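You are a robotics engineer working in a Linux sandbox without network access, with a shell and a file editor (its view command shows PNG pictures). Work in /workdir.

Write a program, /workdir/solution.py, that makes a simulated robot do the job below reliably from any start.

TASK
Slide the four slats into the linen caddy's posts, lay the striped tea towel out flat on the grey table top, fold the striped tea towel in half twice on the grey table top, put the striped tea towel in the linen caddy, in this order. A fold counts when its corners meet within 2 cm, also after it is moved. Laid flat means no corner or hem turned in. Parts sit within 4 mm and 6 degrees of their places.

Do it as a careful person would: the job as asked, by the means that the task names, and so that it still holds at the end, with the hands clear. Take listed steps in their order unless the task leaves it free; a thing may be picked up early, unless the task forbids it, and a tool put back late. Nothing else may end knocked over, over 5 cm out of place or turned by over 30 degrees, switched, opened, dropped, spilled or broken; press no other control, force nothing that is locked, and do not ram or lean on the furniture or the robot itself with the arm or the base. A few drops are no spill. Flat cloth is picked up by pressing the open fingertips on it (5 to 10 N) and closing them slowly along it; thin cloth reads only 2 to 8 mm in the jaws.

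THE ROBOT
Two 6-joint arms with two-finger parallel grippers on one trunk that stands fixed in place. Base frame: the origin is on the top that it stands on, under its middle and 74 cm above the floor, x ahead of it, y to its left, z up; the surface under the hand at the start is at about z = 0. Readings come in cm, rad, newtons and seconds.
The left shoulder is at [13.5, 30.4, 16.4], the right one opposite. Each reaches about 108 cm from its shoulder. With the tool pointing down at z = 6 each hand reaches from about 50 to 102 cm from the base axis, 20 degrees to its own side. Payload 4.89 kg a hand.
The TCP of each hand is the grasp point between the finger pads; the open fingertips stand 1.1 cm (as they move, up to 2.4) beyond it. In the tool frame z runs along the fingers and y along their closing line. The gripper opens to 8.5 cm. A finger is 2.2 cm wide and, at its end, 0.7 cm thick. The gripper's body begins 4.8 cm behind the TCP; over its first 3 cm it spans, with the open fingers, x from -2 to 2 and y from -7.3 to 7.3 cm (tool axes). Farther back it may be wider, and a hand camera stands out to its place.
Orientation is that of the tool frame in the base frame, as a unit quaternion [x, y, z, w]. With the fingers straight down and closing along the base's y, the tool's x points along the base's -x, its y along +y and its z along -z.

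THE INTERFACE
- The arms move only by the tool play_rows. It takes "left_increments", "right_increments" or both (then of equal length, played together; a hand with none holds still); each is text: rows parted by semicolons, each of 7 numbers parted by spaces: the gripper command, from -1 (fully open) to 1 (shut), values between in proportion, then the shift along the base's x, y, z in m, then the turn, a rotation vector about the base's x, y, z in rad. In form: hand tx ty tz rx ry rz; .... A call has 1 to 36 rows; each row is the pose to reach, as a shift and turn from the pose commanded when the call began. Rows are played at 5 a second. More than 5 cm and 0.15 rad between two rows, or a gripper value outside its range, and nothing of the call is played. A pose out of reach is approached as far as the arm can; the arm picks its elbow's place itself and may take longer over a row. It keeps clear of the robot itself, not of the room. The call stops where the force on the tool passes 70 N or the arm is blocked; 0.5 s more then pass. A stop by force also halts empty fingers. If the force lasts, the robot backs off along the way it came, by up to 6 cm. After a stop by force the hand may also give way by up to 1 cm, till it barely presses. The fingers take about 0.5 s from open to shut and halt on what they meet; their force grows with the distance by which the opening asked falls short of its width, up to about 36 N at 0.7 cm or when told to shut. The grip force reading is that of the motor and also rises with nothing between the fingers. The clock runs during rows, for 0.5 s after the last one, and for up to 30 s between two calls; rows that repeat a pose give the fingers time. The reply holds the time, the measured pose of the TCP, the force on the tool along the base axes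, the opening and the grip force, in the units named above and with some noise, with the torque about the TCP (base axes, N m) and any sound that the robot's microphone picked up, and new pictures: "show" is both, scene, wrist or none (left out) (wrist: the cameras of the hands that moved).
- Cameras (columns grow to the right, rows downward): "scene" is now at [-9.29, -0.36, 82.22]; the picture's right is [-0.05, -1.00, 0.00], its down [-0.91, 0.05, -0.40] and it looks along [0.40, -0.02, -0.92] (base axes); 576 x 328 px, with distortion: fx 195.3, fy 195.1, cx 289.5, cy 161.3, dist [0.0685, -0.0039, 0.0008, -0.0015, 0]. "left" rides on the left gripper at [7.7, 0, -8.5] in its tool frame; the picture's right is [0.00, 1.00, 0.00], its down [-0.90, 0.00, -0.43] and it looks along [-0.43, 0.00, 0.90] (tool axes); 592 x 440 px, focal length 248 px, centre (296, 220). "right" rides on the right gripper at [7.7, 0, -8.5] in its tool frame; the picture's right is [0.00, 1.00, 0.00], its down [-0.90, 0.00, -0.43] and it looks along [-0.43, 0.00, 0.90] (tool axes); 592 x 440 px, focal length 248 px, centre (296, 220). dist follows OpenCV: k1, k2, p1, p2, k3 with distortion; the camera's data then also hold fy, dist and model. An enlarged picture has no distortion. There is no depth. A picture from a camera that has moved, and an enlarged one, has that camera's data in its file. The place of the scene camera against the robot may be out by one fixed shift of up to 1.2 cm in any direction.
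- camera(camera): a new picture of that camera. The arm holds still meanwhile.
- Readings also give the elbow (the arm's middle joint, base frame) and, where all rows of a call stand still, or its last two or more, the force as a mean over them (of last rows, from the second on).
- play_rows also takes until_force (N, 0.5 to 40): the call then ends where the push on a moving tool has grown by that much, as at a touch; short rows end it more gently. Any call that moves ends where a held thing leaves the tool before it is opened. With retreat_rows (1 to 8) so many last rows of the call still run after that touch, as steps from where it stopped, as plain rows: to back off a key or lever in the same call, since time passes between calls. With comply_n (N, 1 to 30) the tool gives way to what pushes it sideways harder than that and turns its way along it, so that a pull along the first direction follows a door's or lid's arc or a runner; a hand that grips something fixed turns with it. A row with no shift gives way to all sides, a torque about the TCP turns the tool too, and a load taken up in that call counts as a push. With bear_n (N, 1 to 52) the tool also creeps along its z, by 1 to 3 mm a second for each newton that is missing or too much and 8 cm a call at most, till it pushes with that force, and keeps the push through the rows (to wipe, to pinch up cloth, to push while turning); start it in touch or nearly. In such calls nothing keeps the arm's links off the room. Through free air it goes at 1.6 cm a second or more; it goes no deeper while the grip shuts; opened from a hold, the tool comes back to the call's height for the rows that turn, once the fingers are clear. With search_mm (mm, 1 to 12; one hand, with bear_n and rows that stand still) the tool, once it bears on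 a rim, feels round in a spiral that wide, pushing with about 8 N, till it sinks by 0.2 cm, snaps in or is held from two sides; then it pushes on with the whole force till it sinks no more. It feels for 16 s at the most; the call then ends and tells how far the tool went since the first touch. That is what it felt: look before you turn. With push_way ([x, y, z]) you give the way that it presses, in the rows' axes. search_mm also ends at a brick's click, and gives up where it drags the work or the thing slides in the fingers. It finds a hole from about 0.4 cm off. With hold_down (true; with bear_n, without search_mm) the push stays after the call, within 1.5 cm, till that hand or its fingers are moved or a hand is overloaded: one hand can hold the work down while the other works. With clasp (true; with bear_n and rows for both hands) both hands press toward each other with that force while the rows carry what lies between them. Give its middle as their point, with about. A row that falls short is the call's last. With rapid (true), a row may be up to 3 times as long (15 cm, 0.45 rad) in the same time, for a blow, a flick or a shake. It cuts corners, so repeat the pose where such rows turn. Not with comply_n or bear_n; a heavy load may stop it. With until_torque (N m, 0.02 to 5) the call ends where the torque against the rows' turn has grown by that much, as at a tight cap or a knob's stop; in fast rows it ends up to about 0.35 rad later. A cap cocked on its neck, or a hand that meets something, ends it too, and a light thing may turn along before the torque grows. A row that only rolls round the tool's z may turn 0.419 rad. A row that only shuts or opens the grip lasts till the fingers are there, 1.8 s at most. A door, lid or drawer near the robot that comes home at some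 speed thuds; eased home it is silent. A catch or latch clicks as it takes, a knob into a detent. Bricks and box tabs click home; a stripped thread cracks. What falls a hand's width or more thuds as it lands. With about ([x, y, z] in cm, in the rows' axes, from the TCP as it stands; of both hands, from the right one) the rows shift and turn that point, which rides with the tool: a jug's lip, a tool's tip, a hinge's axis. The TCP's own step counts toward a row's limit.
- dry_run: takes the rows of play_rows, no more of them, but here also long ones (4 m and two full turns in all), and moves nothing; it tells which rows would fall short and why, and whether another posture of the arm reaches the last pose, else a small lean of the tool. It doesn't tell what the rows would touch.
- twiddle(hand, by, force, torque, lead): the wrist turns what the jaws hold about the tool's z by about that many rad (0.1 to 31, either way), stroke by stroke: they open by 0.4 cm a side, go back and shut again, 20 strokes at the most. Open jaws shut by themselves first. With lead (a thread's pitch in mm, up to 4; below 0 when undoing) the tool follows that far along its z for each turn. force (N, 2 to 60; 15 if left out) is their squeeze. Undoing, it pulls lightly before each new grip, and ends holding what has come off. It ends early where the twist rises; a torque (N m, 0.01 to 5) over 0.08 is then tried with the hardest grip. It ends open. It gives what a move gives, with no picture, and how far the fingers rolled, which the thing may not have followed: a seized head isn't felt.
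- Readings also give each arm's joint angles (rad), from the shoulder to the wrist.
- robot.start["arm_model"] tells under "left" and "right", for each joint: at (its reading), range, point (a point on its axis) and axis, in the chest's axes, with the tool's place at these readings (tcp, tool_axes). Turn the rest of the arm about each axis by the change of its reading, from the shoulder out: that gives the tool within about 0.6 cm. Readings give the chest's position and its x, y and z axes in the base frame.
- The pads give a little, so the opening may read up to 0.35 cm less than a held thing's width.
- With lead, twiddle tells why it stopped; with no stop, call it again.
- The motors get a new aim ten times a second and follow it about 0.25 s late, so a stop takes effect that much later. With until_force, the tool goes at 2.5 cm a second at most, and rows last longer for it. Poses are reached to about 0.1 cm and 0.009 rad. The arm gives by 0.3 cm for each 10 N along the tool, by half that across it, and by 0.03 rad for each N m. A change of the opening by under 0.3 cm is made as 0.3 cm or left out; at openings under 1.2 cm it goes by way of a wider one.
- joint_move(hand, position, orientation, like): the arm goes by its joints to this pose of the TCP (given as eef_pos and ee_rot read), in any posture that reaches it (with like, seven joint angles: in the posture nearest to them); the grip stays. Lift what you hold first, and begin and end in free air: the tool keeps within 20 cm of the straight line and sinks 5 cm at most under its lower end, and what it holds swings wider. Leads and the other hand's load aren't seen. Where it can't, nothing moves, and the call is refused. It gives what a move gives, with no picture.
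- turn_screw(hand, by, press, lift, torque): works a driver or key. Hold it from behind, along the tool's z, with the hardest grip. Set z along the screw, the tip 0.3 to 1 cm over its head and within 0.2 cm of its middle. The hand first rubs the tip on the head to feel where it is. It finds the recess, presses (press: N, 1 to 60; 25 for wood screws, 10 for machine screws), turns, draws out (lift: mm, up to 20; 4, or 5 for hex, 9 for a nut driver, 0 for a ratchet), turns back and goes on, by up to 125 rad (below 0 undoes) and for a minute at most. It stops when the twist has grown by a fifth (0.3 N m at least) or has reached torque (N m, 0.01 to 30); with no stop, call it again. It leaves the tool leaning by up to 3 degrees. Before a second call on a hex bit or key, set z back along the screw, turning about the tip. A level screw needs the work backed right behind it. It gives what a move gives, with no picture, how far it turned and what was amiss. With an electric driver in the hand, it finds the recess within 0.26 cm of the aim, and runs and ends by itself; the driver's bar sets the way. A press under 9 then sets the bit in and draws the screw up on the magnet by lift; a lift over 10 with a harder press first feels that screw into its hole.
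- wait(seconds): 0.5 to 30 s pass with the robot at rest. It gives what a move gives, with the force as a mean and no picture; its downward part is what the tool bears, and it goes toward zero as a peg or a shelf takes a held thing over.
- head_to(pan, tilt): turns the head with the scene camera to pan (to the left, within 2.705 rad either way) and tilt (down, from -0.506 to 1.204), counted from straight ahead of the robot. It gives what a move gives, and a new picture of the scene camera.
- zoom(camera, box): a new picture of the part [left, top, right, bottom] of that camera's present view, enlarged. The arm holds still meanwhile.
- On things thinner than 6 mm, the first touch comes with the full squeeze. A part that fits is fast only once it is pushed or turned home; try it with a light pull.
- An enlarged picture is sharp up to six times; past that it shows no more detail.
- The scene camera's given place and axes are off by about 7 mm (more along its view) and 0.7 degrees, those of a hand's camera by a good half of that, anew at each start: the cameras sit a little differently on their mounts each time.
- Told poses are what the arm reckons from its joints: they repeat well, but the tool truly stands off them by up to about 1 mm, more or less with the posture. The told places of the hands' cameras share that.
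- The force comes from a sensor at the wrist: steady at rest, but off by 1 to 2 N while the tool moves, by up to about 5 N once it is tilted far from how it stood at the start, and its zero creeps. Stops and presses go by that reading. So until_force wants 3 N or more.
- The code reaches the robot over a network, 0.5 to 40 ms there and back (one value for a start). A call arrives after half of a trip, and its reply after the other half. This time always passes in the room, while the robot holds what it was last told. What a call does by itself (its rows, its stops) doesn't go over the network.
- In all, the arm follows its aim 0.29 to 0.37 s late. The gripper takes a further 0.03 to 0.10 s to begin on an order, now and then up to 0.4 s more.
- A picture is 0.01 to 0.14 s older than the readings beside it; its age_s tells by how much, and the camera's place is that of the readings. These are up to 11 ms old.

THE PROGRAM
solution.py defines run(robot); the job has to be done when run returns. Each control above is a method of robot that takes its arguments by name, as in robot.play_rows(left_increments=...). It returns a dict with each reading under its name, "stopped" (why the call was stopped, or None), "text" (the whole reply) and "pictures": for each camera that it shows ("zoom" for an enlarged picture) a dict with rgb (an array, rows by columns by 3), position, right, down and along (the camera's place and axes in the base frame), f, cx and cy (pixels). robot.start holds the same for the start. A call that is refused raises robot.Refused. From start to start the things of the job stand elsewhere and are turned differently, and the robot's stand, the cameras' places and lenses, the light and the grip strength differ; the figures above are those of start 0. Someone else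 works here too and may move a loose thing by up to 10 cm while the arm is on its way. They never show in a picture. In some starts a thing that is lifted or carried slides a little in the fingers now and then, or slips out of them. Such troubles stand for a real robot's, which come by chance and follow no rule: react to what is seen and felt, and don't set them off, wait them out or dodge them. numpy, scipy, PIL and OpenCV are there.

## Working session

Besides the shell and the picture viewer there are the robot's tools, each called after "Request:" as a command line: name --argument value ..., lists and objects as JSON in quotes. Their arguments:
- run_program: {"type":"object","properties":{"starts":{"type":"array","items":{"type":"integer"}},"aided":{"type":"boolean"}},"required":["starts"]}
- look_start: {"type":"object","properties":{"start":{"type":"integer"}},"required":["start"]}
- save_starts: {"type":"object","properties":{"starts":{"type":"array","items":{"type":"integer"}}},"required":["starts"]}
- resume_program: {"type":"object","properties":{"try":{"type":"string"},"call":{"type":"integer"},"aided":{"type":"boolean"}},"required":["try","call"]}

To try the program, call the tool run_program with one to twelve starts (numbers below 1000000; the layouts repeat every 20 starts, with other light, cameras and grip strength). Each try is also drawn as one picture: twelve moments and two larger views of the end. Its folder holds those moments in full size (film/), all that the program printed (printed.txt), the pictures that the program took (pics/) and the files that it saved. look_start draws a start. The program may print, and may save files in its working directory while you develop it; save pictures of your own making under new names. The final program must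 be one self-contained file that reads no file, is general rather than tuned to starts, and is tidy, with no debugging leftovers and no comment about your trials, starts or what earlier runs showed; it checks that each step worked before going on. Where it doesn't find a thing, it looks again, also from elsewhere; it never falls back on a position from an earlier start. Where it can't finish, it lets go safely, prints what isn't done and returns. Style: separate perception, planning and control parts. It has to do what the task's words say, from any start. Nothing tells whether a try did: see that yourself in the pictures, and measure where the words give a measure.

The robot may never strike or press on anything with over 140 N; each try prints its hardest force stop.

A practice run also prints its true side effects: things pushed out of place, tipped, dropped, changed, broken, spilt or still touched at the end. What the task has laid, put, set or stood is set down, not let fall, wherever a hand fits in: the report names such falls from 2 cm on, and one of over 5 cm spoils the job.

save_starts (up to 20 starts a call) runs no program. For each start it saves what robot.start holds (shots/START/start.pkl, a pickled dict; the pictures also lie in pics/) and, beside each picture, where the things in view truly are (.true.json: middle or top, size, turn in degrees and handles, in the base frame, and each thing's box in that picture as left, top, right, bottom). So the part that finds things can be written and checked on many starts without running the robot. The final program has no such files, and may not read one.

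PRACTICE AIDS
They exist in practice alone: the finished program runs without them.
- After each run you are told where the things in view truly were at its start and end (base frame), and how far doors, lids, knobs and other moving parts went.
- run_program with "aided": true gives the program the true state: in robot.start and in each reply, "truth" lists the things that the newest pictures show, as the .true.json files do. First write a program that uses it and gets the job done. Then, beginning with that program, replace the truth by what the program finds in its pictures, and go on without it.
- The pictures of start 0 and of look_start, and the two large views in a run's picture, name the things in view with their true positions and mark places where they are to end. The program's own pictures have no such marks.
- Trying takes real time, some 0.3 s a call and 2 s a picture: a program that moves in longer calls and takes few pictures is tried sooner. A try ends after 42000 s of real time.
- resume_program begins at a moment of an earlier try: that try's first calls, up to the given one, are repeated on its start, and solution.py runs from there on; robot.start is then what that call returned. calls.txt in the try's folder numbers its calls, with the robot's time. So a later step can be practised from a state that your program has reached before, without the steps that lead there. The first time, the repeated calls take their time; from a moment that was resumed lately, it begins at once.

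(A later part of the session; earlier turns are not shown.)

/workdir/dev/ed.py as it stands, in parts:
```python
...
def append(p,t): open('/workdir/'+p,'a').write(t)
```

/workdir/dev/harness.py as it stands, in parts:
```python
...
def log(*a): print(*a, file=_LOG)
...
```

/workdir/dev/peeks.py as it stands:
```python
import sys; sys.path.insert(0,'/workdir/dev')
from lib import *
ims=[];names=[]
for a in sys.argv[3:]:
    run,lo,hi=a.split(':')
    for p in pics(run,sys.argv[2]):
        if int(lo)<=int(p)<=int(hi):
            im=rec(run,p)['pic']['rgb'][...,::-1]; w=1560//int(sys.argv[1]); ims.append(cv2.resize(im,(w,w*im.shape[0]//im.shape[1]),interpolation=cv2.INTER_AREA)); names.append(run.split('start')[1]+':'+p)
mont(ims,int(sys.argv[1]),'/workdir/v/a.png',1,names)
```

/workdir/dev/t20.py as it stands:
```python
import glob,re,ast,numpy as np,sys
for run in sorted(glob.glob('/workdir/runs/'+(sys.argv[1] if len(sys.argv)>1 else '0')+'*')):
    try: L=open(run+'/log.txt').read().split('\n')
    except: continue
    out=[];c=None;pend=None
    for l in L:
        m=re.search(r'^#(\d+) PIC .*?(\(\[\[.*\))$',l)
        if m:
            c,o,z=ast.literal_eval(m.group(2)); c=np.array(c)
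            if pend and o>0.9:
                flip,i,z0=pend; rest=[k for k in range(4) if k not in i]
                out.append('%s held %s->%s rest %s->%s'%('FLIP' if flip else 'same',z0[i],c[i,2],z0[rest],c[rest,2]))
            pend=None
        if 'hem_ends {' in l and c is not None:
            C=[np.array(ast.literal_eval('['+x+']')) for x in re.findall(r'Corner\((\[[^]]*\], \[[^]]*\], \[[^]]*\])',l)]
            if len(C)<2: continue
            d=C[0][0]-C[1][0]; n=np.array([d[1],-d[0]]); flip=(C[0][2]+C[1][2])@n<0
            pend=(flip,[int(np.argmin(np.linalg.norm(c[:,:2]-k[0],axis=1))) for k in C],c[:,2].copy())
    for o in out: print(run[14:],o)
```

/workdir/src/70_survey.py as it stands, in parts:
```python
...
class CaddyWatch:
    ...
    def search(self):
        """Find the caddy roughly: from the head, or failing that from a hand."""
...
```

Request:
run_program --starts '[84,85,86,87,88,89,90,91,92,93,94,95]' --aided true

```text
start 84: the program ran to its end; ended at 1012 s after 501 calls; force stops 0; side effects: none; picture: runs/059_start84/film.png
truly, at the start (base frame, cm): linen caddy middle [54.1, 16.8, 3.2], turned 93.0 degrees; long green slat middle [47.8, 34.2, 3.3], turned -173.0 degrees; short green slat middle [47.4, 37.6, 3.3], turned -173.0 degrees; short green slat middle [47.0, 41.0, 3.3], turned -173.0 degrees; long green slat middle [46.6, 44.3, 3.3], turned -173.0 degrees; striped tea towel middle [49.3, -17.4, 2.1], its own corners [[37.4, -19.8, 0.1], [40.9, -10.3, 0.1], [46.0, -10.1, 0.1], [58.1, -24.0, 0.1]], 21% lying open; grey table top top [32.0, -1.0, 0.0], turned 90.0 degrees; linen caddy top [54.1, 16.8, 0.8], turned 93.0 degrees; slat rack middle [47.2, 39.3, 1.1], turned 97.0 degrees
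truly, at the end (base frame, cm): linen caddy middle [53.9, 16.8, 3.2], turned 93.0 degrees; long green slat middle [54.5, 5.9, 3.3], turned -177.0 degrees; short green slat middle [67.8, 17.7, 3.3], turned -87.0 degrees; short green slat middle [39.9, 16.1, 3.3], turned -87.0 degrees; long green slat middle [53.2, 27.8, 3.3], turned -177.0 degrees; striped tea towel middle [53.6, 16.9, 1.4], its own corners [[40.1, 19.7, 1.5], [41.1, 23.3, 0.9], [42.3, 22.3, 2.2], [44.2, 23.2, 2.0]], 28% lying open; grey table top top [32.0, -1.0, 0.0], turned 90.0 degrees; linen caddy top [53.9, 16.8, 0.8], turned 93.0 degrees; slat rack middle [47.2, 39.3, 1.1], turned 97.0 degrees
Trying a slat again: the slat is not in the fingers

start 85: the program ran to its end; ended at 654 s after 332 calls; force stops 0; side effects: none; picture: runs/059_start85/film.png
truly, at the start (base frame, cm): linen caddy middle [45.5, 7.5, 3.2], turned 90.0 degrees; long green slat middle [42.3, 23.8, 3.3], turned 176.0 degrees; short green slat middle [42.6, 27.2, 3.3], turned 176.0 degrees; short green slat middle [42.8, 30.6, 3.3], turned 176.0 degrees; long green slat middle [43.0, 34.0, 3.3], turned 176.0 degrees; striped tea towel middle [44.3, -27.4, 2.1], its own corners [[32.4, -29.8, 0.1], [35.9, -20.3, 0.1], [41.0, -20.1, 0.1], [53.1, -34.0, 0.1]], 21% lying open; grey table top top [27.0, -11.0, 0.0], turned 90.0 degrees; linen caddy top [45.5, 7.5, 0.8], turned 90.0 degrees; slat rack middle [42.7, 28.9, 1.1], turned 86.0 degrees
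truly, at the end (base frame, cm): linen caddy middle [45.5, 7.4, 3.2], turned 90.0 degrees; long green slat middle [45.5, -3.5, 3.3], turned 180.0 degrees; short green slat middle [59.4, 7.5, 3.3], turned 90.0 degrees; short green slat middle [31.5, 7.3, 3.3], turned 90.0 degrees; long green slat middle [45.4, 18.4, 3.3], turned -180.0 degrees; striped tea towel middle [49.9, -46.4, 0.2], its own corners [[34.0, -25.2, 0.1], [65.3, -25.0, 0.1], [65.5, -55.1, 0.1], [40.6, -60.0, 0.1]], 80% lying open; grey table top top [27.0, -11.0, 0.0], turned 90.0 degrees; linen caddy top [45.5, 7.4, 0.8], turned 90.0 degrees
ROUND FAILED stopped in row 3 (left hand): the arm was blocked (arm near the other arm); the commanded pose is now the measured one
FAILED a pose is out of reach

start 86: the program crashed; ended at 1114 s after 523 calls; force stops 0; side effects: none; picture: runs/059_start86/film.png
truly, at the start (base frame, cm): linen caddy middle [45.5, 7.5, 3.2], turned 90.0 degrees; long green slat middle [44.4, 23.2, 3.3], turned -176.0 degrees; short green slat middle [44.2, 26.6, 3.3], turned -176.0 degrees; short green slat middle [44.0, 30.0, 3.3], turned -176.0 degrees; long green slat middle [43.8, 33.4, 3.3], turned -176.0 degrees; striped tea towel middle [44.3, -27.4, 2.1], its own corners [[32.4, -29.8, 0.1], [35.9, -20.3, 0.1], [41.0, -20.1, 0.1], [53.1, -34.0, 0.1]], 21% lying open; grey table top top [27.0, -11.0, 0.0], turned 90.0 degrees; linen caddy top [45.5, 7.5, 0.8], turned 90.0 degrees; slat rack middle [44.1, 28.3, 1.1], turned 94.0 degrees
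truly, at the end (base frame, cm): linen caddy middle [45.6, 7.5, 3.2], turned 90.0 degrees; long green slat middle [45.6, -3.6, 3.3], turned 180.0 degrees; short green slat middle [59.6, 7.3, 3.3], turned -90.0 degrees; short green slat middle [31.6, 7.5, 3.3], turned -90.0 degrees; long green slat middle [45.6, 18.4, 3.3], turned 180.0 degrees; striped tea towel middle [48.7, -31.9, 0.2], its own corners [[55.2, -55.5, 0.1], [55.9, -54.7, 0.1], [56.1, -9.3, 0.7], [55.5, -11.1, 0.3]], 52% lying open; grey table top top [27.0, -11.0, 0.0], turned 90.0 degrees; linen caddy top [45.6, 7.5, 0.8], turned 90.0 degrees; slat rack middle [44.1, 28.2, 1.1], turned 94.0 degrees
Trying a slat again: stopped in row 18 (left hand): the held thing left the tool; the commanded pose is now the measured one
Spreading the towel again: the fingers don't get hold of the towel
Traceback (most recent call last):
  File "solution.py", line 1936, in run
    try: go(robot)
         ~~^^^^^^^
  File "solution.py", line 1968, in go
    t = f.fold_lengthwise(t); stage('fold1')
  File "solution.py", line 1794, in fold_lengthwise
    return self.look()
           ~~~~~~~~~^^
  File "solution.py", line 1958, in timed
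    if time.time() - T0 > 50 * 60: raise SystemError('too slow')
                                   ^^^^^^^^^^^^^^^^^^^^^^^^^^^^^
SystemError: too slow

start 87: the program ran to its end; ended at 986 s after 471 calls; force stops 0; side effects: none; picture: runs/059_start87/film.png
truly, at the start (base frame, cm): linen caddy middle [40.5, 7.5, 3.2], turned 90.0 degrees; long green slat middle [42.6, 23.1, 3.3], turned -178.0 degrees; short green slat middle [42.5, 26.5, 3.3], turned -178.0 degrees; short green slat middle [42.4, 29.9, 3.3], turned -178.0 degrees; long green slat middle [42.2, 33.3, 3.3], turned -178.0 degrees; striped tea towel middle [39.3, -27.4, 2.1], its own corners [[27.4, -29.8, 0.1], [30.9, -20.3, 0.1], [36.0, -20.1, 0.1], [48.1, -34.0, 0.1]], 21% lying open; grey table top top [22.0, -11.0, 0.0], turned 90.0 degrees; linen caddy top [40.5, 7.5, 0.8], turned 90.0 degrees; slat rack middle [42.4, 28.2, 1.1], turned 92.0 degrees
truly, at the end (base frame, cm): linen caddy middle [40.5, 7.5, 3.2], turned 90.0 degrees; long green slat middle [40.5, -3.5, 3.3], turned 180.0 degrees; short green slat middle [54.5, 7.3, 3.3], turned -90.0 degrees; short green slat middle [26.5, 7.4, 3.3], turned -90.0 degrees; long green slat middle [40.5, 18.4, 3.3], turned 180.0 degrees; striped tea towel middle [40.2, 8.5, 1.3], its own corners [[27.7, 13.9, 1.1], [28.4, 14.4, 0.9], [29.2, 14.9, 1.0], [31.1, 9.3, 1.3]], 27% lying open; grey table top top [22.0, -11.0, 0.0], turned 90.0 degrees; linen caddy top [40.5, 7.5, 0.8], turned 90.0 degrees; slat rack middle [42.4, 28.1, 1.1], turned 92.0 degrees

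start 88: the program ran to its end; ended at 974 s after 456 calls; force stops 0; side effects: none; picture: runs/059_start88/film.png
truly, at the start (base frame, cm): linen caddy middle [48.4, 7.9, 3.2], turned 92.0 degrees; long green slat middle [44.3, 23.7, 3.3], turned -179.0 degrees; short green slat middle [44.3, 27.1, 3.3], turned -179.0 degrees; short green slat middle [44.2, 30.5, 3.3], turned -179.0 degrees; long green slat middle [44.2, 33.9, 3.3], turned -179.0 degrees; striped tea towel middle [44.3, -27.4, 2.1], its own corners [[32.4, -29.8, 0.1], [35.9, -20.3, 0.1], [41.0, -20.1, 0.1], [53.1, -34.0, 0.1]], 21% lying open; grey table top top [27.0, -11.0, 0.0], turned 90.0 degrees; linen caddy top [48.4, 7.9, 0.8], turned 92.0 degrees; slat rack middle [44.3, 28.8, 1.1], turned 91.0 degrees
truly, at the end (base frame, cm): linen caddy middle [48.4, 7.9, 3.2], turned 92.0 degrees; long green slat middle [48.9, -3.1, 3.3], turned -178.0 degrees; short green slat middle [62.3, 8.4, 3.3], turned 92.0 degrees; short green slat middle [34.4, 7.3, 3.3], turned 92.0 degrees; long green slat middle [48.0, 18.8, 3.3], turned -178.0 degrees; striped tea towel middle [47.5, 8.5, 1.4], its own corners [[35.2, 14.7, 0.9], [36.2, 15.3, 1.1], [36.1, 14.1, 1.2], [36.6, 15.4, 2.5]], 26% lying open; grey table top top [27.0, -11.0, 0.0], turned 90.0 degrees; linen caddy top [48.4, 7.9, 0.8], turned 92.0 degrees; slat rack middle [44.2, 28.5, 1.1], turned 90.0 degrees

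start 89: the program ran to its end; ended at 967 s after 449 calls; force stops 0; side effects: none; picture: runs/059_start89/film.png
truly, at the start (base frame, cm): linen caddy middle [40.5, 7.5, 3.2], turned 90.0 degrees; long green slat middle [38.7, 22.7, 3.3], turned -179.0 degrees; short green slat middle [38.7, 26.1, 3.3], turned -179.0 degrees; short green slat middle [38.6, 29.5, 3.3], turned -179.0 degrees; long green slat middle [38.6, 32.9, 3.3], turned -179.0 degrees; striped tea towel middle [39.3, -27.4, 2.1], its own corners [[27.4, -29.8, 0.1], [30.9, -20.3, 0.1], [36.0, -20.1, 0.1], [48.1, -34.0, 0.1]], 21% lying open; grey table top top [22.0, -11.0, 0.0], turned 90.0 degrees; linen caddy top [40.5, 7.5, 0.8], turned 90.0 degrees; slat rack middle [38.7, 27.8, 1.1], turned 91.0 degrees
truly, at the end (base frame, cm): linen caddy middle [40.5, 7.5, 3.2], turned 90.0 degrees; long green slat middle [40.5, -3.5, 3.3], turned 180.0 degrees; short green slat middle [54.5, 7.4, 3.3], turned -90.0 degrees; short green slat middle [26.6, 7.5, 3.3], turned -90.0 degrees; long green slat middle [40.5, 18.5, 3.3], turned -180.0 degrees; striped tea towel middle [40.3, 8.9, 1.3], its own corners [[27.8, 14.7, 2.0], [28.8, 16.0, 0.9], [30.7, 16.0, 2.5], [30.8, 16.1, 1.5]], 26% lying open; grey table top top [22.0, -11.0, 0.0], turned 90.0 degrees; linen caddy top [40.5, 7.5, 0.8], turned 90.0 degrees; slat rack middle [38.7, 28.0, 1.1], turned 91.0 degrees

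start 90: the program crashed; ended at 1032 s after 479 calls; force stops 0; side effects: none; picture: runs/059_start90/film.png
truly, at the start (base frame, cm): linen caddy middle [45.5, 7.5, 3.2], turned 90.0 degrees; long green slat middle [42.0, 23.6, 3.3], turned 176.0 degrees; short green slat middle [42.3, 27.0, 3.3], turned 176.0 degrees; short green slat middle [42.5, 30.4, 3.3], turned 176.0 degrees; long green slat middle [42.8, 33.8, 3.3], turned 176.0 degrees; striped tea towel middle [44.3, -27.4, 2.1], its own corners [[32.4, -29.8, 0.1], [35.9, -20.3, 0.1], [41.0, -20.1, 0.1], [53.1, -34.0, 0.1]], 21% lying open; grey table top top [27.0, -11.0, 0.0], turned 90.0 degrees; linen caddy top [45.5, 7.5, 0.8], turned 90.0 degrees; slat rack middle [42.4, 28.7, 1.1], turned 86.0 degrees
truly, at the end (base frame, cm): linen caddy middle [45.5, 7.5, 3.2], turned 90.0 degrees; long green slat middle [45.5, -3.4, 3.3], turned 180.0 degrees; short green slat middle [59.5, 7.6, 3.3], turned 90.0 degrees; short green slat middle [31.5, 7.6, 3.3], turned 90.0 degrees; long green slat middle [45.6, 18.5, 3.3], turned -180.0 degrees; striped tea towel middle [49.0, -37.9, 0.1], its own corners [[34.1, -13.6, 0.2], [65.1, -15.4, 0.1], [63.3, -60.9, 0.3], [32.2, -58.8, 0.5]], 100% lying open; grey table top top [27.0, -11.0, 0.0], turned 90.0 degrees; linen caddy top [45.5, 7.5, 0.8], turned 90.0 degrees
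Traceback (most recent call last):
  File "solution.py", line 1936, in run
    try: go(robot)
         ~~^^^^^^^
  File "solution.py", line 1967, in go
    t = f.spread(); log('TEST skew', t.skew()); stage('flat')
  File "solution.py", line 1714, in spread
    towel = self.look()
  File "solution.py", line 1958, in timed
    if time.time() - T0 > 50 * 60: raise SystemError('too slow')
                                   ^^^^^^^^^^^^^^^^^^^^^^^^^^^^^
SystemError: too slow

start 91: the program ran to its end; ended at 982 s after 455 calls; force stops 0; side effects: striped tea towel is still touched; picture: runs/059_start91/film.png
truly, at the start (base frame, cm): linen caddy middle [45.5, 7.5, 3.2], turned 90.0 degrees; long green slat middle [42.7, 23.5, 3.3], turned -174.0 degrees; short green slat middle [42.3, 26.9, 3.3], turned -174.0 degrees; short green slat middle [41.9, 30.3, 3.3], turned -174.0 degrees; long green slat middle [41.6, 33.7, 3.3], turned -174.0 degrees; striped tea towel middle [44.3, -27.4, 2.1], its own corners [[32.4, -29.8, 0.1], [35.9, -20.3, 0.1], [41.0, -20.1, 0.1], [53.1, -34.0, 0.1]], 21% lying open; grey table top top [27.0, -11.0, 0.0], turned 90.0 degrees; linen caddy top [45.5, 7.5, 0.8], turned 90.0 degrees; slat rack middle [42.1, 28.6, 1.1], turned 96.0 degrees
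truly, at the end (base frame, cm): linen caddy middle [45.5, 7.5, 3.2], turned 90.0 degrees; long green slat middle [45.5, -3.5, 3.3], turned 180.0 degrees; short green slat middle [59.5, 7.4, 3.3], turned -90.0 degrees; short green slat middle [31.6, 7.4, 3.3], turned -90.0 degrees; long green slat middle [45.6, 18.5, 3.3], turned -180.0 degrees; striped tea towel middle [36.4, -21.5, 1.7], its own corners [[29.9, -9.0, 0.1], [29.4, -13.7, 2.8], [42.8, -36.8, 4.1], [39.7, -26.9, 0.1]], 24% lying open; grey table top top [27.0, -11.0, 0.0], turned 90.0 degrees; linen caddy top [45.5, 7.5, 0.8], turned 90.0 degrees
Spreading the towel again: the towel is not in the fingers
ROUND FAILED a pose is out of reach
FAILED a pose is out of reach

start 92: the program crashed; ended at 1000 s after 465 calls; force stops 0; side effects: none; picture: runs/059_start92/film.png
truly, at the start (base frame, cm): linen caddy middle [50.5, 7.5, 3.2], turned 90.0 degrees; long green slat middle [52.8, 23.3, 3.3], turned 177.0 degrees; short green slat middle [53.0, 26.7, 3.3], turned 177.0 degrees; short green slat middle [53.1, 30.1, 3.3], turned 177.0 degrees; long green slat middle [53.3, 33.5, 3.3], turned 177.0 degrees; striped tea towel middle [49.3, -27.4, 2.1], its own corners [[37.4, -29.8, 0.1], [40.9, -20.3, 0.1], [46.0, -20.1, 0.1], [58.1, -34.0, 0.1]], 21% lying open; grey table top top [32.0, -11.0, 0.0], turned 90.0 degrees; linen caddy top [50.5, 7.5, 0.8], turned 90.0 degrees; slat rack middle [53.0, 28.4, 1.1], turned 87.0 degrees
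truly, at the end (base frame, cm): linen caddy middle [50.5, 7.5, 3.2], turned 90.0 degrees; long green slat middle [50.5, -3.5, 3.3], turned 180.0 degrees; short green slat middle [64.4, 7.3, 3.3], turned 90.0 degrees; short green slat middle [36.5, 7.3, 3.3], turned 90.0 degrees; long green slat middle [50.5, 18.4, 3.3], turned 180.0 degrees; striped tea towel middle [51.1, -30.4, 0.2], its own corners [[64.8, -6.0, 0.8], [34.3, -9.4, 1.8], [37.8, -53.7, 1.3], [68.0, -51.3, 0.1]], 100% lying open; grey table top top [32.0, -11.0, 0.0], turned 90.0 degrees; linen caddy top [50.5, 7.5, 0.8], turned 90.0 degrees; slat rack middle [53.0, 28.3, 1.1], turned 87.0 degrees
Traceback (most recent call last):
  File "solution.py", line 1936, in run
    try: go(robot)
         ~~^^^^^^^
  File "solution.py", line 1967, in go
    t = f.spread(); log('TEST skew', t.skew()); stage('flat')
  File "solution.py", line 1714, in spread
    towel = self.look()
  File "solution.py", line 1958, in timed
    if time.time() - T0 > 50 * 60: raise SystemError('too slow')
                                   ^^^^^^^^^^^^^^^^^^^^^^^^^^^^^
SystemError: too slow

start 93: the program ran to its end; ended at 599 s after 359 calls; force stops 1, the hardest at 89 N; side effects: none; picture: runs/059_start93/film.png
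truly, at the start (base frame, cm): linen caddy middle [49.4, 6.6, 3.2], turned 89.0 degrees; long green slat middle [48.6, 23.6, 3.3], turned 171.0 degrees; short green slat middle [49.1, 27.0, 3.3], turned 171.0 degrees; short green slat middle [49.6, 30.4, 3.3], turned 171.0 degrees; long green slat middle [50.1, 33.7, 3.3], turned 171.0 degrees; striped tea towel middle [44.3, -27.4, 2.1], its own corners [[32.4, -29.8, 0.1], [35.9, -20.3, 0.1], [41.0, -20.1, 0.1], [53.1, -34.0, 0.1]], 21% lying open; grey table top top [27.0, -11.0, 0.0], turned 90.0 degrees; linen caddy top [49.4, 6.6, 0.8], turned 89.0 degrees; slat rack middle [49.4, 28.7, 1.1], turned 81.0 degrees
truly, at the end (base frame, cm): linen caddy middle [31.8, -25.7, 3.8], turned -149.0 degrees; long green slat middle [41.2, -20.3, 4.3], turned -59.0 degrees; short green slat middle [49.4, 6.7, 2.5], turned -148.0 degrees; short green slat middle [38.9, -37.8, 4.2], turned -149.0 degrees; long green slat middle [22.5, -31.4, 3.6], turned -59.0 degrees; striped tea towel middle [44.9, -27.2, 1.1], its own corners [[32.3, -30.2, 0.1], [36.2, -20.4, 0.2], [41.1, -19.5, 0.1], [55.3, -33.1, 0.1]], 24% lying open; grey table top top [27.0, -11.0, 0.0], turned 90.0 degrees; linen caddy top [31.9, -25.7, 1.4], turned -149.0 degrees; slat rack middle [49.3, 28.5, 1.1], turned 81.0 degrees
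Trying a slat again: stopped in row 15 (left hand): the force on the tool passed its limit at 89 N (the readings are from after the stop); the commanded pose is now the measured one
Trying a slat again: the caddy can't be made out clearly
Trying a slat again: the caddy can't be made out clearly
Trying a slat again: the caddy can't be made out clearly
Trying a slat again: the caddy can't be made out clearly
Trying a slat again: the caddy can't be made out clearly
Trying a slat again: the caddy can't be made out clearly
Trying a slat again: the caddy can't be made out clearly
Trying a slat again: the caddy can't be made out clearly
Trying a slat again: the caddy can't be made out clearly
Trying a slat again: the caddy can't be made out clearly
Trying a slat again: the caddy can't be made out clearly
Trying a slat again: the caddy can't be made out clearly
Trying a slat again: the caddy can't be made out clearly
Trying a slat again: the caddy can't be made out clearly
Trying a slat again: the caddy can't be made out clearly
FAILED a slat won't go into its posts

start 94: the program ran to its end; ended at 976 s after 472 calls; force stops 0; side effects: none; picture: runs/059_start94/film.png
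truly, at the start (base frame, cm): linen caddy middle [50.5, 7.5, 3.2], turned 90.0 degrees; long green slat middle [52.5, 23.0, 3.3], turned 176.0 degrees; short green slat middle [52.8, 26.4, 3.3], turned 176.0 degrees; short green slat middle [53.0, 29.8, 3.3], turned 176.0 degrees; long green slat middle [53.3, 33.2, 3.3], turned 176.0 degrees; striped tea towel middle [49.3, -27.4, 2.1], its own corners [[37.4, -29.8, 0.1], [40.9, -20.3, 0.1], [46.0, -20.1, 0.1], [58.1, -34.0, 0.1]], 21% lying open; grey table top top [32.0, -11.0, 0.0], turned 90.0 degrees; linen caddy top [50.5, 7.5, 0.8], turned 90.0 degrees; slat rack middle [52.9, 28.1, 1.1], turned 86.0 degrees
truly, at the end (base frame, cm): linen caddy middle [50.5, 7.4, 3.2], turned 90.0 degrees; long green slat middle [50.5, -3.6, 3.3], turned -180.0 degrees; short green slat middle [64.5, 7.3, 3.3], turned 90.0 degrees; short green slat middle [36.6, 7.3, 3.3], turned 90.0 degrees; long green slat middle [50.5, 18.4, 3.3], turned 180.0 degrees; striped tea towel middle [50.5, 8.7, 1.5], its own corners [[38.7, 13.3, 1.9], [39.9, 14.3, 1.8], [37.6, 13.4, 0.9], [38.3, 14.2, 1.5]], 25% lying open; grey table top top [32.0, -11.0, 0.0], turned 90.0 degrees; linen caddy top [50.5, 7.4, 0.8], turned 90.0 degrees; slat rack middle [52.9, 27.9, 1.1], turned 86.0 degrees
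Trying a slat again: stopped in row 7 (left hand): the held thing left the tool; the commanded pose is now the measured one

start 95: the program ran to its end; ended at 883 s after 423 calls; force stops 0; side effects: none; picture: runs/059_start95/film.png
truly, at the start (base frame, cm): linen caddy middle [45.5, 7.5, 3.2], turned 90.0 degrees; long green slat middle [43.8, 22.6, 3.3], turned -179.0 degrees; short green slat middle [43.7, 26.0, 3.3], turned -179.0 degrees; short green slat middle [43.6, 29.4, 3.3], turned -179.0 degrees; long green slat middle [43.6, 32.8, 3.3], turned -179.0 degrees; striped tea towel middle [44.3, -27.4, 2.1], its own corners [[32.4, -29.8, 0.1], [35.9, -20.3, 0.1], [41.0, -20.1, 0.1], [53.1, -34.0, 0.1]], 21% lying open; grey table top top [27.0, -11.0, 0.0], turned 90.0 degrees; linen caddy top [45.5, 7.5, 0.8], turned 90.0 degrees; slat rack middle [43.7, 27.7, 1.1], turned 91.0 degrees
truly, at the end (base frame, cm): linen caddy middle [45.4, 7.5, 3.2], turned 90.0 degrees; long green slat middle [45.4, -3.4, 3.3], turned -180.0 degrees; short green slat middle [59.4, 7.5, 3.3], turned -90.0 degrees; short green slat middle [31.4, 7.5, 3.3], turned -90.0 degrees; long green slat middle [45.5, 18.5, 3.3], turned -180.0 degrees; striped tea towel middle [45.2, 8.7, 1.2], its own corners [[32.5, 14.6, 1.5], [33.1, 15.0, 0.9], [34.4, 14.3, 2.4], [34.2, 15.0, 1.5]], 26% lying open; grey table top top [27.0, -11.0, 0.0], turned 90.0 degrees; linen caddy top [45.4, 7.5, 0.8], turned 90.0 degrees; slat rack middle [43.7, 27.8, 1.1], turned 91.0 degrees
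```

```bash
cd /workdir; cat > dev/rep.py <<'E'
import glob,re,ast,numpy as np,sys
np.set_printoptions(precision=1,suppress=True,linewidth=200)
def rounds(run):
    R=[];S={};c=None;ob=None;tag=None;tune=None;n=0;looks=0
    for l in open(run+'/log.txt'):
        m=re.search(r'^#(\d+) PIC .*?(\(\[\[.*\))$',l.strip())
        if m:
            c=np.array(ast.literal_eval(m.group(2))[0]); n=int(m.group(1))
            if tag: S[('s_' if 'fold2' in S else '')+tag[0]]=(c,tag[1],n); tag=None
        if l.startswith('TOWEL'): ob=np.array(ast.literal_eval(re.search(r'oblong (\[\[.*?\]\])',l).group(1))); looks+=1
        if l.startswith('TEST {'): S={'tune':ast.literal_eval(l[5:])}; R.append(S); looks=0
        m=re.match(r'TEST (\w+) \[(.*?)\]',l)
        if m: tag=(m.group(1),np.array(m.group(2).split(),float))
        if l.startswith('STAGE'):
            S[l.split()[1]]=(c,ob,n)
            if 'flat' in l: S['looks']=looks; S['i']=[int(np.argmin(np.linalg.norm(c[:,:2]-o,axis=1))) for o in ob]
    return R
def sp(q): return np.linalg.norm(q[:,None]-q,axis=-1).max()
f=lambda a:' '.join('(%.1f %.1f %.1f)'%tuple(p) for p in np.atleast_2d(a))
if __name__=='__main__':
  for run in sorted(glob.glob('/workdir/runs/'+sys.argv[1]+'*')):
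    for S in rounds(run):
        if 'fold1' not in S: print(run[23:],'--'); continue
        i=S['i']; o=run[23:]
        for k in sys.argv[2:]:
            if k=='tune': o+=' '+str(list(S[k].values()))
            elif k=='looks': o+=' looks %d'%S[k]
            elif k not in S: continue
            elif k=='fold1': d=S[k][0][i]; o+=' face%d L%s R%s'%(i[0]%2,f(d[0]-d[1]),f(d[3]-d[2]))
            else:
                q=S[k][0][i]; ref=S[k][1] if S[k][1].ndim==1 else q[0]*[1,1,0]; o+=' |%s#%d %.1f %s'%(k,S[k][2],sp(q),f(q-ref))
        print(o)
E
python3 dev/rep.py 059 looks tune fold1 fold2
```

```text
84 looks 5 [4.7, 1.0, 3.2, 1.5] face0 L(0.1 2.0 -1.4) R(0.5 1.2 0.0) |fold2#284 2.1 (0.0 0.0 0.1) (0.4 -1.4 1.0) (-0.3 -0.6 0.9) (0.6 -1.9 0.8)
84 looks 5 [4.7, 0.0, 3.2, 0.0] face1 L(3.6 -1.6 -1.6) R(-0.8 -2.1 0.0) |fold2#467 5.7 (0.0 0.0 0.1) (-3.0 2.0 0.4) (-0.3 -2.9 1.2) (-1.0 -0.7 1.2)
85 looks 4 [4.7, 0.0, 3.2, 1.5] face1 L(0.1 -0.2 -0.3) R(-0.3 -0.6 -1.2) |fold2#244 2.9 (0.0 0.0 0.1) (-0.2 0.2 0.2) (-1.0 -2.1 0.4) (0.1 0.1 1.9)
85 --
86 looks 10 [4.7, 1.0, 3.2, 0.0] face1 L(0.7 1.0 -1.6) R(2.5 0.4 -0.1) |fold2#380 2.6 (0.0 0.0 0.1) (-0.3 -0.8 1.0) (-2.4 0.1 0.6) (-0.1 -0.6 1.5)
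86 --
87 looks 6 [4.7, 0.0, 3.2, 0.0] face1 L(0.1 -0.3 -0.1) R(-1.1 -1.1 -0.1) |fold2#280 2.1 (0.0 0.0 0.1) (-0.1 0.4 0.2) (-0.1 -0.6 0.6) (-1.6 0.7 1.2)
87 looks 4 [4.7, 1.0, 3.2, 1.5] face1 L(0.3 -1.1 -0.4) R(0.0 -0.6 -1.3) |fold2#437 5.4 (0.0 0.0 0.1) (-0.3 0.8 0.2) (-5.0 -1.0 0.5) (0.3 0.1 0.1)
88 looks 5 [4.7, 1.0, 4.2, 1.5] face0 L(-0.5 1.2 -0.4) R(0.6 1.3 0.0) |fold2#263 2.0 (0.0 0.0 0.1) (0.6 -1.1 0.5) (-0.2 -0.4 1.0) (0.5 -1.8 0.9)
88 looks 4 [4.7, 0.0, 4.2, 0.0] face0 L(-0.4 1.0 0.0) R(0.1 0.1 -1.7) |fold2#422 2.2 (0.0 0.0 0.1) (0.5 -1.0 0.3) (-0.5 -0.7 0.4) (-0.5 -1.5 1.6)
89 looks 4 [4.7, 0.0, 4.2, 1.5] face1 L(0.1 -0.4 -1.0) R(0.2 -0.8 -2.0) |fold2#230 2.1 (0.0 0.0 0.1) (0.1 0.4 0.5) (0.7 -0.5 0.4) (-0.6 0.3 1.9)
89 looks 5 [4.7, 1.0, 4.2, 0.0] face1 L(1.5 -1.0 -1.4) R(-0.5 -0.7 -0.4) |fold2#415 3.1 (0.0 0.0 0.1) (-1.0 0.9 1.0) (0.4 -1.8 0.7) (-0.2 -1.0 1.5)
90 looks 4 [4.7, 1.0, 4.2, 0.0] face1 L(0.1 -0.3 -0.1) R(-0.6 -0.3 -1.2) |fold2#240 2.0 (0.0 0.0 0.3) (-0.2 0.3 0.4) (0.7 -0.6 0.2) (-0.5 -0.2 1.8)
90 --
91 --
92 looks 4 [4.7, 1.0, 3.2, 1.5] face1 L(-0.1 -1.0 -0.4) R(-0.5 -1.1 -0.1) |fold2#241 1.6 (0.0 0.0 0.6) (0.1 0.7 0.9) (0.6 -0.8 1.0) (-0.2 0.0 1.5)
92 --
94 looks 4 [4.7, 1.0, 3.2, 0.0] face1 L(0.1 0.8 -0.5) R(2.9 0.7 -1.2) |fold2#273 3.4 (0.0 0.0 0.1) (-0.1 -0.9 0.3) (-3.1 0.7 0.3) (-0.6 -0.2 1.0)
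94 looks 4 [4.7, 0.0, 3.2, 1.5] face0 L(-0.3 1.1 -0.9) R(0.6 0.9 0.0) |fold2#438 2.1 (0.0 0.0 0.1) (0.5 -0.8 0.7) (-0.1 -0.5 1.3) (0.5 -1.6 1.4)
95 looks 4 [4.7, 0.0, 3.2, 0.0] face1 L(0.2 -0.3 -0.1) R(-0.7 -0.8 -1.3) |fold2#232 2.3 (0.0 0.0 0.1) (-0.2 0.2 0.2) (0.6 -1.1 0.3) (-0.9 -0.2 1.8)
95 looks 4 [4.7, 1.0, 3.2, 1.5] face1 L(0.3 -0.7 -0.6) R(-0.2 -0.6 -0.1) |fold2#389 1.5 (0.0 0.0 0.1) (-0.3 0.6 0.7) (0.0 -0.9 0.7) (-0.4 -0.5 1.3)
```

```bash
cd /workdir && python3 - <<'E'
import sys; sys.path.insert(0,'dev')
from rep import *
for run in sorted(glob.glob('/workdir/runs/059*')):
    for S in rounds(run):
        if 'fold2' not in S: continue
        i=S['i']; o=run[23:]+' sw%d'%S['tune']['sway']+' z'+str(S['flat'][0][i,2])
        for k in('scoop','gripped','laid'): o+=' |'+k[0]+' '+f((S[k][0][i]-S['gripped' if k=='scoop' else k][1])[2:])
        o+=' |f '+f((S['free'][0][i]-S['laid'][1]*[1,1,0])[2:])+' |e '+f((S['fold2'][0][i]-S['laid'][1]*[1,1,0])[2:])
        print(o)
E
```

```text
84 sw1 z[1.4 1.5 0.1 0.1] |s (4.1 -2.1 -0.7) (4.6 -0.9 -0.2) |g (4.0 -2.2 0.6) (4.6 -0.9 -0.2) |l (4.0 1.9 0.6) (4.6 1.1 0.2) |f (3.8 2.1 1.5) (4.7 0.8 1.3) |e (4.0 2.3 0.9) (4.9 1.0 0.8)
84 sw0 z[1.  1.5 0.1 0.6] |s (4.4 0.5 -0.1) (3.5 -1.5 -0.8) |g (4.4 0.4 -0.1) (3.4 -1.7 0.1) |l (4.1 -0.9 0.4) (3.4 1.3 1.4) |f (4.1 -0.6 1.5) (3.3 1.8 1.5) |e (4.2 -0.4 1.2) (3.5 1.8 1.2)
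85 sw0 z[0.9 0.1 1.1 1.2] |s (4.4 -1.4 0.9) (4.0 -1.9 -1.1) |g (4.4 -1.4 1.2) (3.9 -2.0 -0.1) |l (3.1 1.0 -1.1) (3.6 1.2 2.1) |f (3.0 1.0 0.4) (3.0 1.7 3.3) |e (3.5 0.1 0.4) (4.6 2.3 1.9)
86 sw1 z[1.8 1.2 0.1 1.5] |s (1.7 -2.1 -0.6) (4.2 -1.6 -0.9) |g (1.7 -2.1 0.7) (4.1 -1.9 -0.5) |l (1.6 1.8 0.9) (3.6 0.7 2.1) |f (1.8 2.4 0.6) (4.0 1.6 1.8) |e (1.8 2.4 0.6) (4.1 1.7 1.5)
87 sw0 z[1.3 0.1 0.1 1.2] |s (4.4 -1.6 -0.4) (2.9 -2.3 -1.7) |g (4.4 -1.6 0.6) (2.9 -2.7 0.1) |l (4.2 1.5 -0.1) (2.6 1.9 2.3) |f (4.2 1.6 0.7) (2.6 2.8 1.7) |e (4.2 1.6 0.6) (2.8 2.9 1.2)
87 sw1 z[1.2 0.4 1.2 0.1] |s (4.0 -1.6 0.9) (4.1 -1.9 -0.9) |g (3.8 -1.3 1.6) (4.1 -1.9 0.4) |l (-0.3 1.2 -1.0) (3.8 2.0 0.7) |f (-0.3 1.2 0.5) (3.4 2.0 0.5) |e (-0.8 0.8 0.5) (4.5 1.9 0.1)
88 sw1 z[1.3 0.4 0.1 0.1] |s (4.1 -2.2 -0.5) (4.7 -0.9 -0.2) |g (4.1 -2.2 0.6) (4.6 -0.9 -0.1) |l (3.9 2.4 -0.0) (4.6 1.1 -0.1) |f (3.9 2.4 1.3) (4.6 0.9 1.2) |e (4.0 2.4 1.0) (4.7 1.0 0.9)
88 sw0 z[0.1 0.1 1.3 1.3] |s (3.8 -1.6 1.1) (3.7 -1.2 -0.9) |g (3.8 -1.6 1.4) (3.5 -1.2 -0.8) |l (3.9 1.9 0.3) (3.6 0.5 1.4) |f (3.9 2.0 0.3) (3.6 1.1 1.8) |e (3.9 2.0 0.4) (3.9 1.2 1.6)
89 sw0 z[1.3 0.9 1.8 1.2] |s (4.0 -1.8 1.7) (4.0 -2.0 -1.3) |g (4.1 -1.7 1.8) (4.1 -2.5 -0.4) |l (4.5 1.8 -0.9) (3.5 1.3 2.6) |f (5.0 1.8 0.4) (3.6 2.5 2.2) |e (5.1 1.8 0.4) (3.8 2.6 1.9)
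89 sw1 z[1.6 1.6 0.1 1.3] |s (4.7 -1.9 -0.4) (4.1 -2.2 -1.5) |g (4.6 -1.9 0.3) (4.1 -2.7 -0.0) |l (4.5 1.8 -0.2) (3.7 1.8 2.3) |f (4.8 1.6 0.9) (4.2 2.3 1.6) |e (4.9 1.6 0.7) (4.3 2.3 1.5)
90 sw1 z[0.7 0.1 1.1 1.3] |s (4.4 -1.7 1.1) (3.8 -1.9 -0.9) |g (4.2 -1.5 1.6) (3.7 -2.0 -0.2) |l (4.3 1.8 -0.8) (3.3 1.1 2.1) |f (5.0 1.6 0.3) (3.8 2.0 1.9) |e (5.1 1.6 0.2) (3.9 2.0 1.8)
92 sw1 z[0.1 0.8 0.1 1.3] |s (4.6 -1.6 -0.3) (3.8 -2.3 -1.5) |g (4.6 -1.6 -0.1) (3.7 -2.7 -0.2) |l (4.5 1.6 0.1) (3.1 1.7 2.4) |f (4.6 1.6 1.2) (3.6 2.4 1.7) |e (4.6 1.6 1.0) (3.8 2.4 1.5)
94 sw1 z[1.2 0.1 1.1 1.1] |s (1.3 -2.5 0.8) (4.1 -1.5 -1.2) |g (1.5 -2.4 0.7) (4.1 -1.9 -0.4) |l (1.4 2.1 1.1) (3.5 0.5 2.0) |f (1.1 3.2 0.3) (3.6 2.3 1.0) |e (1.1 3.2 0.3) (3.6 2.3 1.0)
94 sw0 z[0.2 0.9 0.1 0.1] |s (4.0 -1.8 -0.3) (4.6 -0.8 -0.3) |g (3.8 -1.8 -0.1) (4.6 -0.9 -0.2) |l (3.8 1.6 1.2) (4.5 0.8 0.8) |f (3.9 2.1 1.3) (4.5 1.0 1.5) |e (3.9 2.1 1.3) (4.5 1.0 1.4)
95 sw0 z[1.9 0.1 1.2 1.3] |s (4.4 -1.4 1.1) (3.7 -2.0 -0.9) |g (4.3 -1.3 1.6) (3.6 -2.1 -0.0) |l (4.5 1.3 -1.2) (3.5 1.5 1.7) |f (4.8 1.3 0.2) (3.4 2.2 2.0) |e (5.0 1.3 0.3) (3.5 2.2 1.8)
95 sw1 z[1.  0.8 0.1 1.1] |s (4.3 -1.5 -0.3) (4.0 -1.9 -1.0) |g (4.3 -1.5 0.4) (3.9 -2.0 -0.0) |l (4.4 1.2 0.4) (3.6 1.1 2.1) |f (4.5 1.5 0.7) (4.0 1.9 1.4) |e (4.5 1.5 0.7) (4.1 1.9 1.3)
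```

```bash
cd /workdir && python3 dev/peeks.py 6 closeups $(for s in 84 85 86 87 88 89 90 92 94 95; do echo 059_start$s:0:999; done)
```

```text
(no output)
```

View /workdir/v/a.png

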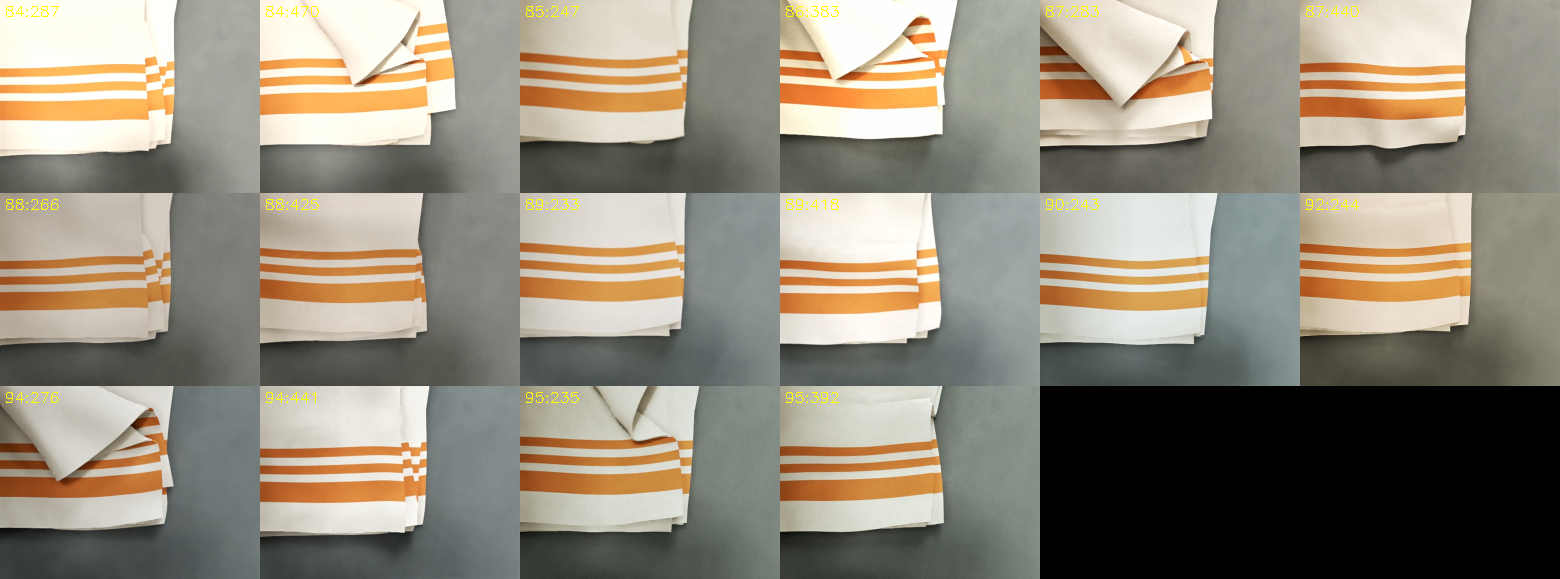

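```bash
cd /workdir && python3 dev/t20.py 059 | cut -c10-; python3 dev/rep.py 059 tune s_gripped s_in stowed | cut -c1-300 | sed 's/\[4.7, ..., /[/; s/s_gripped/g/'
```

```text
84 FLIP held [0.1 1.1]->[1.4 0.1] rest [1.2 1.7]->[0.1 1.5]
84 FLIP held [0.3 1.4]->[1.2 0.1] rest [0.1 0.1]->[1.5 0.1]
84 same held [1.2 0.1]->[1.  0.6] rest [1.5 0.1]->[1.5 0.1]
85 FLIP held [1.5 0.1]->[0.9 1.2] rest [0.6 0.1]->[1.1 0.1]
86 FLIP held [0.5 0.1]->[1.8 1.2] rest [0.1 0.8]->[2.2 0.7]
86 FLIP held [0.7 2.2]->[0.1 0.1] rest [1.2 1.8]->[0.1 0.1]
86 same held [0.1 0.1]->[0.1 0.2] rest [0.1 0.1]->[0.1 0.1]
86 same held [0.1 0.2]->[0.1 0.4] rest [0.1 0.1]->[0.1 0.1]
86 FLIP held [0.1 0.1]->[1.8 1.5] rest [0.4 0.1]->[0.1 1.2]
86 FLIP held [0.1 0.1]->[1.8 1.3] rest [0.1 0.5]->[1.5 0.9]
86 FLIP held [0.9 1.5]->[0.2 0.1] rest [1.3 1.8]->[0.1 0.1]
87 FLIP held [1.6 0.1]->[1.4 1. ] rest [0.1 0.1]->[1.1 0.1]
87 FLIP held [0.1 1.1]->[1.2 0.2] rest [1.  1.4]->[0.1 0.4]
87 FLIP held [0.4 0.1]->[1.3 1.2] rest [0.2 1.2]->[0.1 0.1]
87 FLIP held [0.1 1.2]->[1.2 0.1] rest [0.5 2.4]->[0.4 1.2]
88 FLIP held [0.3 1.2]->[1.3 0.1] rest [2.2 0.7]->[0.1 0.4]
88 FLIP held [0.8 0.1]->[0.1 1.3] rest [0.1 1.6]->[0.1 1.3]
89 FLIP held [0.6 0.1]->[1.3 1.2] rest [0.1 0.1]->[1.8 0.9]
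89 FLIP held [0.1 0.1]->[1.6 1.3] rest [0.2 0.1]->[1.6 0.1]
90 FLIP held [1.5 0.1]->[0.7 1.3] rest [0.2 0.1]->[1.1 0.1]
90 FLIP held [0.1 0.5]->[2.1 0.1] rest [0.1 0.1]->[0.6 0.1]
91 FLIP held [0.1 1.3]->[1.3 0.1] rest [1.9 0.5]->[0.1 0.9]
91 same held [1.3 0.1]->[1.1 0.1] rest [0.1 0.9]->[0.1 0.9]
91 same held [1.1 0.1]->[1.1 0.1] rest [0.1 0.9]->[0.1 0.9]
91 same held [1.1 0.1]->[1.  0.1] rest [0.1 0.9]->[0.1 0.9]
92 FLIP held [1.1 0.1]->[0.1 1.3] rest [0.1 0.1]->[0.1 0.8]
92 FLIP held [1.2 0.1]->[0.1 1.6] rest [0.3 1.5]->[0.1 0.1]
92 same held [0.1 1.6]->[0.5 1.6] rest [0.1 0.1]->[0.1 0.1]
94 FLIP held [1.4 0.1]->[1.2 1.1] rest [0.1 0.1]->[1.1 0.1]
94 FLIP held [0.1 1. ]->[0.2 0.1] rest [0.1 1. ]->[0.1 0.9]
95 FLIP held [1.6 0.1]->[1.9 1.3] rest [0.1 0.1]->[1.2 0.1]
95 FLIP held [1.5 0.5]->[1.  1.1] rest [0.8 0.1]->[0.8 0.1]
84 [3.2, 1.5] |g#301 4.6 (-1.9 -0.2 -1.8) (-2.6 -2.9 1.2) (-1.3 -3.7 1.2) (-2.7 -1.9 0.7) |s_in#308 6.0 (0.2 2.2 -2.0) (-1.1 2.7 2.8) (-1.4 1.3 3.7) (-0.8 2.5 1.9) |stowed#318 5.3 (0.0 0.0 0.9) (-4.2 1.1 2.5) (-4.7 0.1 3.4) (-3.9 1.8 1.3)
84 [3.2, 0.0] |g#484 3.9 (-2.5 -0.2 -0.8) (0.7 0.2 -0.2) (-2.8 -0.4 0.3) (-2.0 -2.4 1.0) |s_in#491 3.7 (-0.9 2.4 -1.0) (-0.0 -0.6 -0.3) (-0.1 2.7 0.3) (-0.9 1.8 2.3) |stowed#501 5.4 (0.0 0.0 0.9) (-1.0 -3.6 1.5) (3.1 -0.1 2.0) (1.2 -1.0 2.2)
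85 [3.2, 1.5] |g#261 2.8 (-1.9 -2.6 0.1) (-2.2 -2.7 0.3) (-1.6 -0.5 0.2) (-2.8 -2.3 1.9) |s_in#268 2.7 (-1.1 1.9 2.1) (-1.1 1.8 2.3) (-0.2 1.5 0.4) (0.2 2.2 3.0) |stowed#278 2.8 (0.0 0.0 0.9) (0.0 -0.4 1.2) (2.6 -0.7 1.2) (0.2 0.1 2.5)
85 --
86 [3.2, 0.0] |g#397 3.0 (-0.5 -0.3 -0.1) (-1.7 -2.3 0.9) (0.5 -2.8 1.1) (-2.1 -2.5 1.1) |s_in#404 2.9 (-0.3 0.9 0.4) (-0.9 1.8 2.2) (-1.1 -0.6 2.8) (-0.9 2.0 2.5) |stowed#414 3.6 (0.0 0.0 0.9) (1.0 -0.6 2.1) (0.7 -3.4 1.9) (1.1 -0.8 2.1)
86 --
87 [3.2, 0.0] |g#297 2.2 (-0.3 -2.4 0.6) (0.0 -3.2 0.9) (-0.3 -2.6 0.8) (1.5 -3.5 1.2) |s_in#304 2.3 (-1.0 0.4 2.2) (-1.3 -0.1 3.2) (-0.9 0.2 2.5) (-1.2 -1.6 3.3) |stowed#314 2.6 (0.0 0.0 0.9) (-0.3 -0.6 1.0) (0.7 -0.7 1.3) (0.1 -2.3 2.1)
87 [3.2, 1.5] |g#454 6.2 (-2.5 -2.2 0.4) (-2.4 -2.9 0.9) (2.5 -0.9 0.4) (-3.5 -2.4 0.7) |s_in#461 5.8 (-1.4 2.5 1.8) (-1.0 2.5 2.8) (-0.2 -2.4 0.8) (-0.8 3.2 2.2) |stowed#471 5.9 (0.0 0.0 0.9) (-0.7 -0.5 1.1) (2.7 -5.1 1.3) (0.8 0.5 1.0)
88 [4.2, 1.5] |g#280 3.0 (-3.3 -0.7 -1.2) (-4.4 -2.0 0.6) (-3.5 -2.8 1.0) (-4.3 -1.4 0.6) |s_in#287 3.0 (-1.7 2.7 -0.2) (-0.9 4.4 2.0) (-1.0 3.3 2.7) (-0.5 4.0 1.5) |stowed#297 2.5 (0.0 0.0 0.9) (1.0 0.5 1.3) (0.7 -0.9 1.9) (2.4 0.2 1.6)
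88 [4.2, 0.0] |g#439 2.2 (-3.9 -3.0 0.0) (-4.5 -2.2 -0.3) (-3.6 -2.4 0.2) (-3.7 -1.3 1.4) |s_in#446 3.6 (-2.7 3.8 1.9) (-2.5 4.1 1.0) (-1.9 3.1 2.0) (0.7 2.9 2.0) |stowed#456 2.2 (0.0 0.0 0.9) (1.0 0.6 1.1) (0.9 -0.6 1.2) (1.4 0.7 2.5)
89 [4.2, 1.5] |g#247 2.3 (-3.4 -2.6 -0.0) (-3.7 -2.9 0.5) (-4.5 -2.1 0.5) (-2.9 -2.4 2.1) |s_in#254 3.0 (-2.2 3.2 1.7) (-1.4 3.8 2.6) (-1.3 4.5 1.7) (0.4 2.5 3.1) |stowed#264 2.1 (0.0 0.0 0.9) (-0.2 -0.1 1.4) (0.8 0.6 1.3) (0.3 -0.9 2.7)
89 [4.2, 0.0] |g#432 3.0 (-4.6 -2.0 -0.4) (-3.2 -2.2 1.9) (-5.1 -0.2 0.7) (-4.3 -0.7 1.9) |s_in#439 4.2 (-2.7 3.9 0.5) (0.0 3.6 3.0) (0.1 5.0 0.5) (1.4 4.2 1.3) |stowed#449 3.3 (0.0 0.0 0.9) (-1.0 -1.3 2.0) (2.0 0.1 1.5) (1.9 0.0 2.5)
90 [4.2, 0.0] |g#257 2.3 (-3.9 -2.5 0.5) (-3.9 -2.7 0.8) (-4.8 -2.0 0.5) (-3.3 -1.9 2.2) |s_in#264 3.1 (-2.2 2.5 1.0) (-1.5 3.9 2.6) (-1.3 4.7 1.6) (0.1 3.6 2.7) |stowed#274 3.2 (0.0 0.0 0.9) (-1.4 1.2 0.9) (-0.5 2.2 0.9) (-1.6 2.6 1.8)
90 --
91 --
92 [3.2, 1.5] |g#258 1.6 (-2.4 -2.3 0.4) (-2.5 -2.8 1.1) (-3.2 -1.5 0.4) (-2.5 -2.1 1.2) |s_in#265 1.8 (-1.1 2.7 1.8) (-1.1 2.6 2.8) (-0.7 3.2 1.2) (-0.3 2.6 2.2) |stowed#275 1.9 (0.0 0.0 1.4) (-0.6 -0.3 1.5) (1.1 0.5 1.4) (0.3 0.0 2.0)
92 --
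94 [3.2, 0.0] |g#290 4.2 (-2.3 -0.9 -0.3) (-2.2 -1.9 0.4) (0.8 -3.5 0.8) (-1.8 -2.6 0.8) |s_in#297 4.6 (-1.2 2.2 0.4) (-1.1 2.1 1.9) (-1.5 -1.4 3.3) (-1.1 1.6 2.4) |stowed#307 4.2 (0.0 0.0 1.2) (1.3 0.2 1.1) (0.9 -3.4 3.3) (0.9 -0.9 1.5)
94 [3.2, 1.5] |g#455 1.7 (-2.4 -2.6 0.5) (-3.1 -2.1 0.5) (-2.6 -2.3 0.7) (-3.2 -1.2 0.9) |s_in#462 1.5 (-1.4 2.5 2.3) (-0.9 3.3 1.8) (-1.0 2.3 2.2) (-0.3 3.0 1.5) |stowed#472 2.6 (0.0 0.0 0.9) (0.7 0.8 1.5) (1.1 -0.1 1.9) (2.3 0.9 1.8)
95 [3.2, 0.0] |g#249 3.4 (-2.6 0.0 -0.5) (-2.5 -0.9 -0.2) (-3.4 -2.3 0.6) (-2.4 -2.9 1.2) |s_in#256 3.5 (-0.8 2.4 -0.5) (-1.2 2.2 0.4) (-0.8 3.1 2.3) (-1.0 2.2 3.0) |stowed#266 2.1 (0.0 0.0 0.9) (-0.5 -0.6 0.9) (0.8 0.2 1.2) (0.5 -1.0 2.7)
95 [3.2, 1.5] |g#406 1.9 (-2.8 -2.6 0.1) (-2.7 -3.3 0.3) (-3.1 -1.7 0.6) (-2.7 -1.7 1.4) |s_in#413 2.2 (-1.9 2.5 1.9) (-2.0 2.5 2.6) (-1.0 3.0 1.5) (0.1 2.6 2.1) |stowed#423 2.1 (0.0 0.0 0.9) (-0.6 -0.4 1.5) (1.1 0.0 1.5) (1.3 -0.7 2.4)
```

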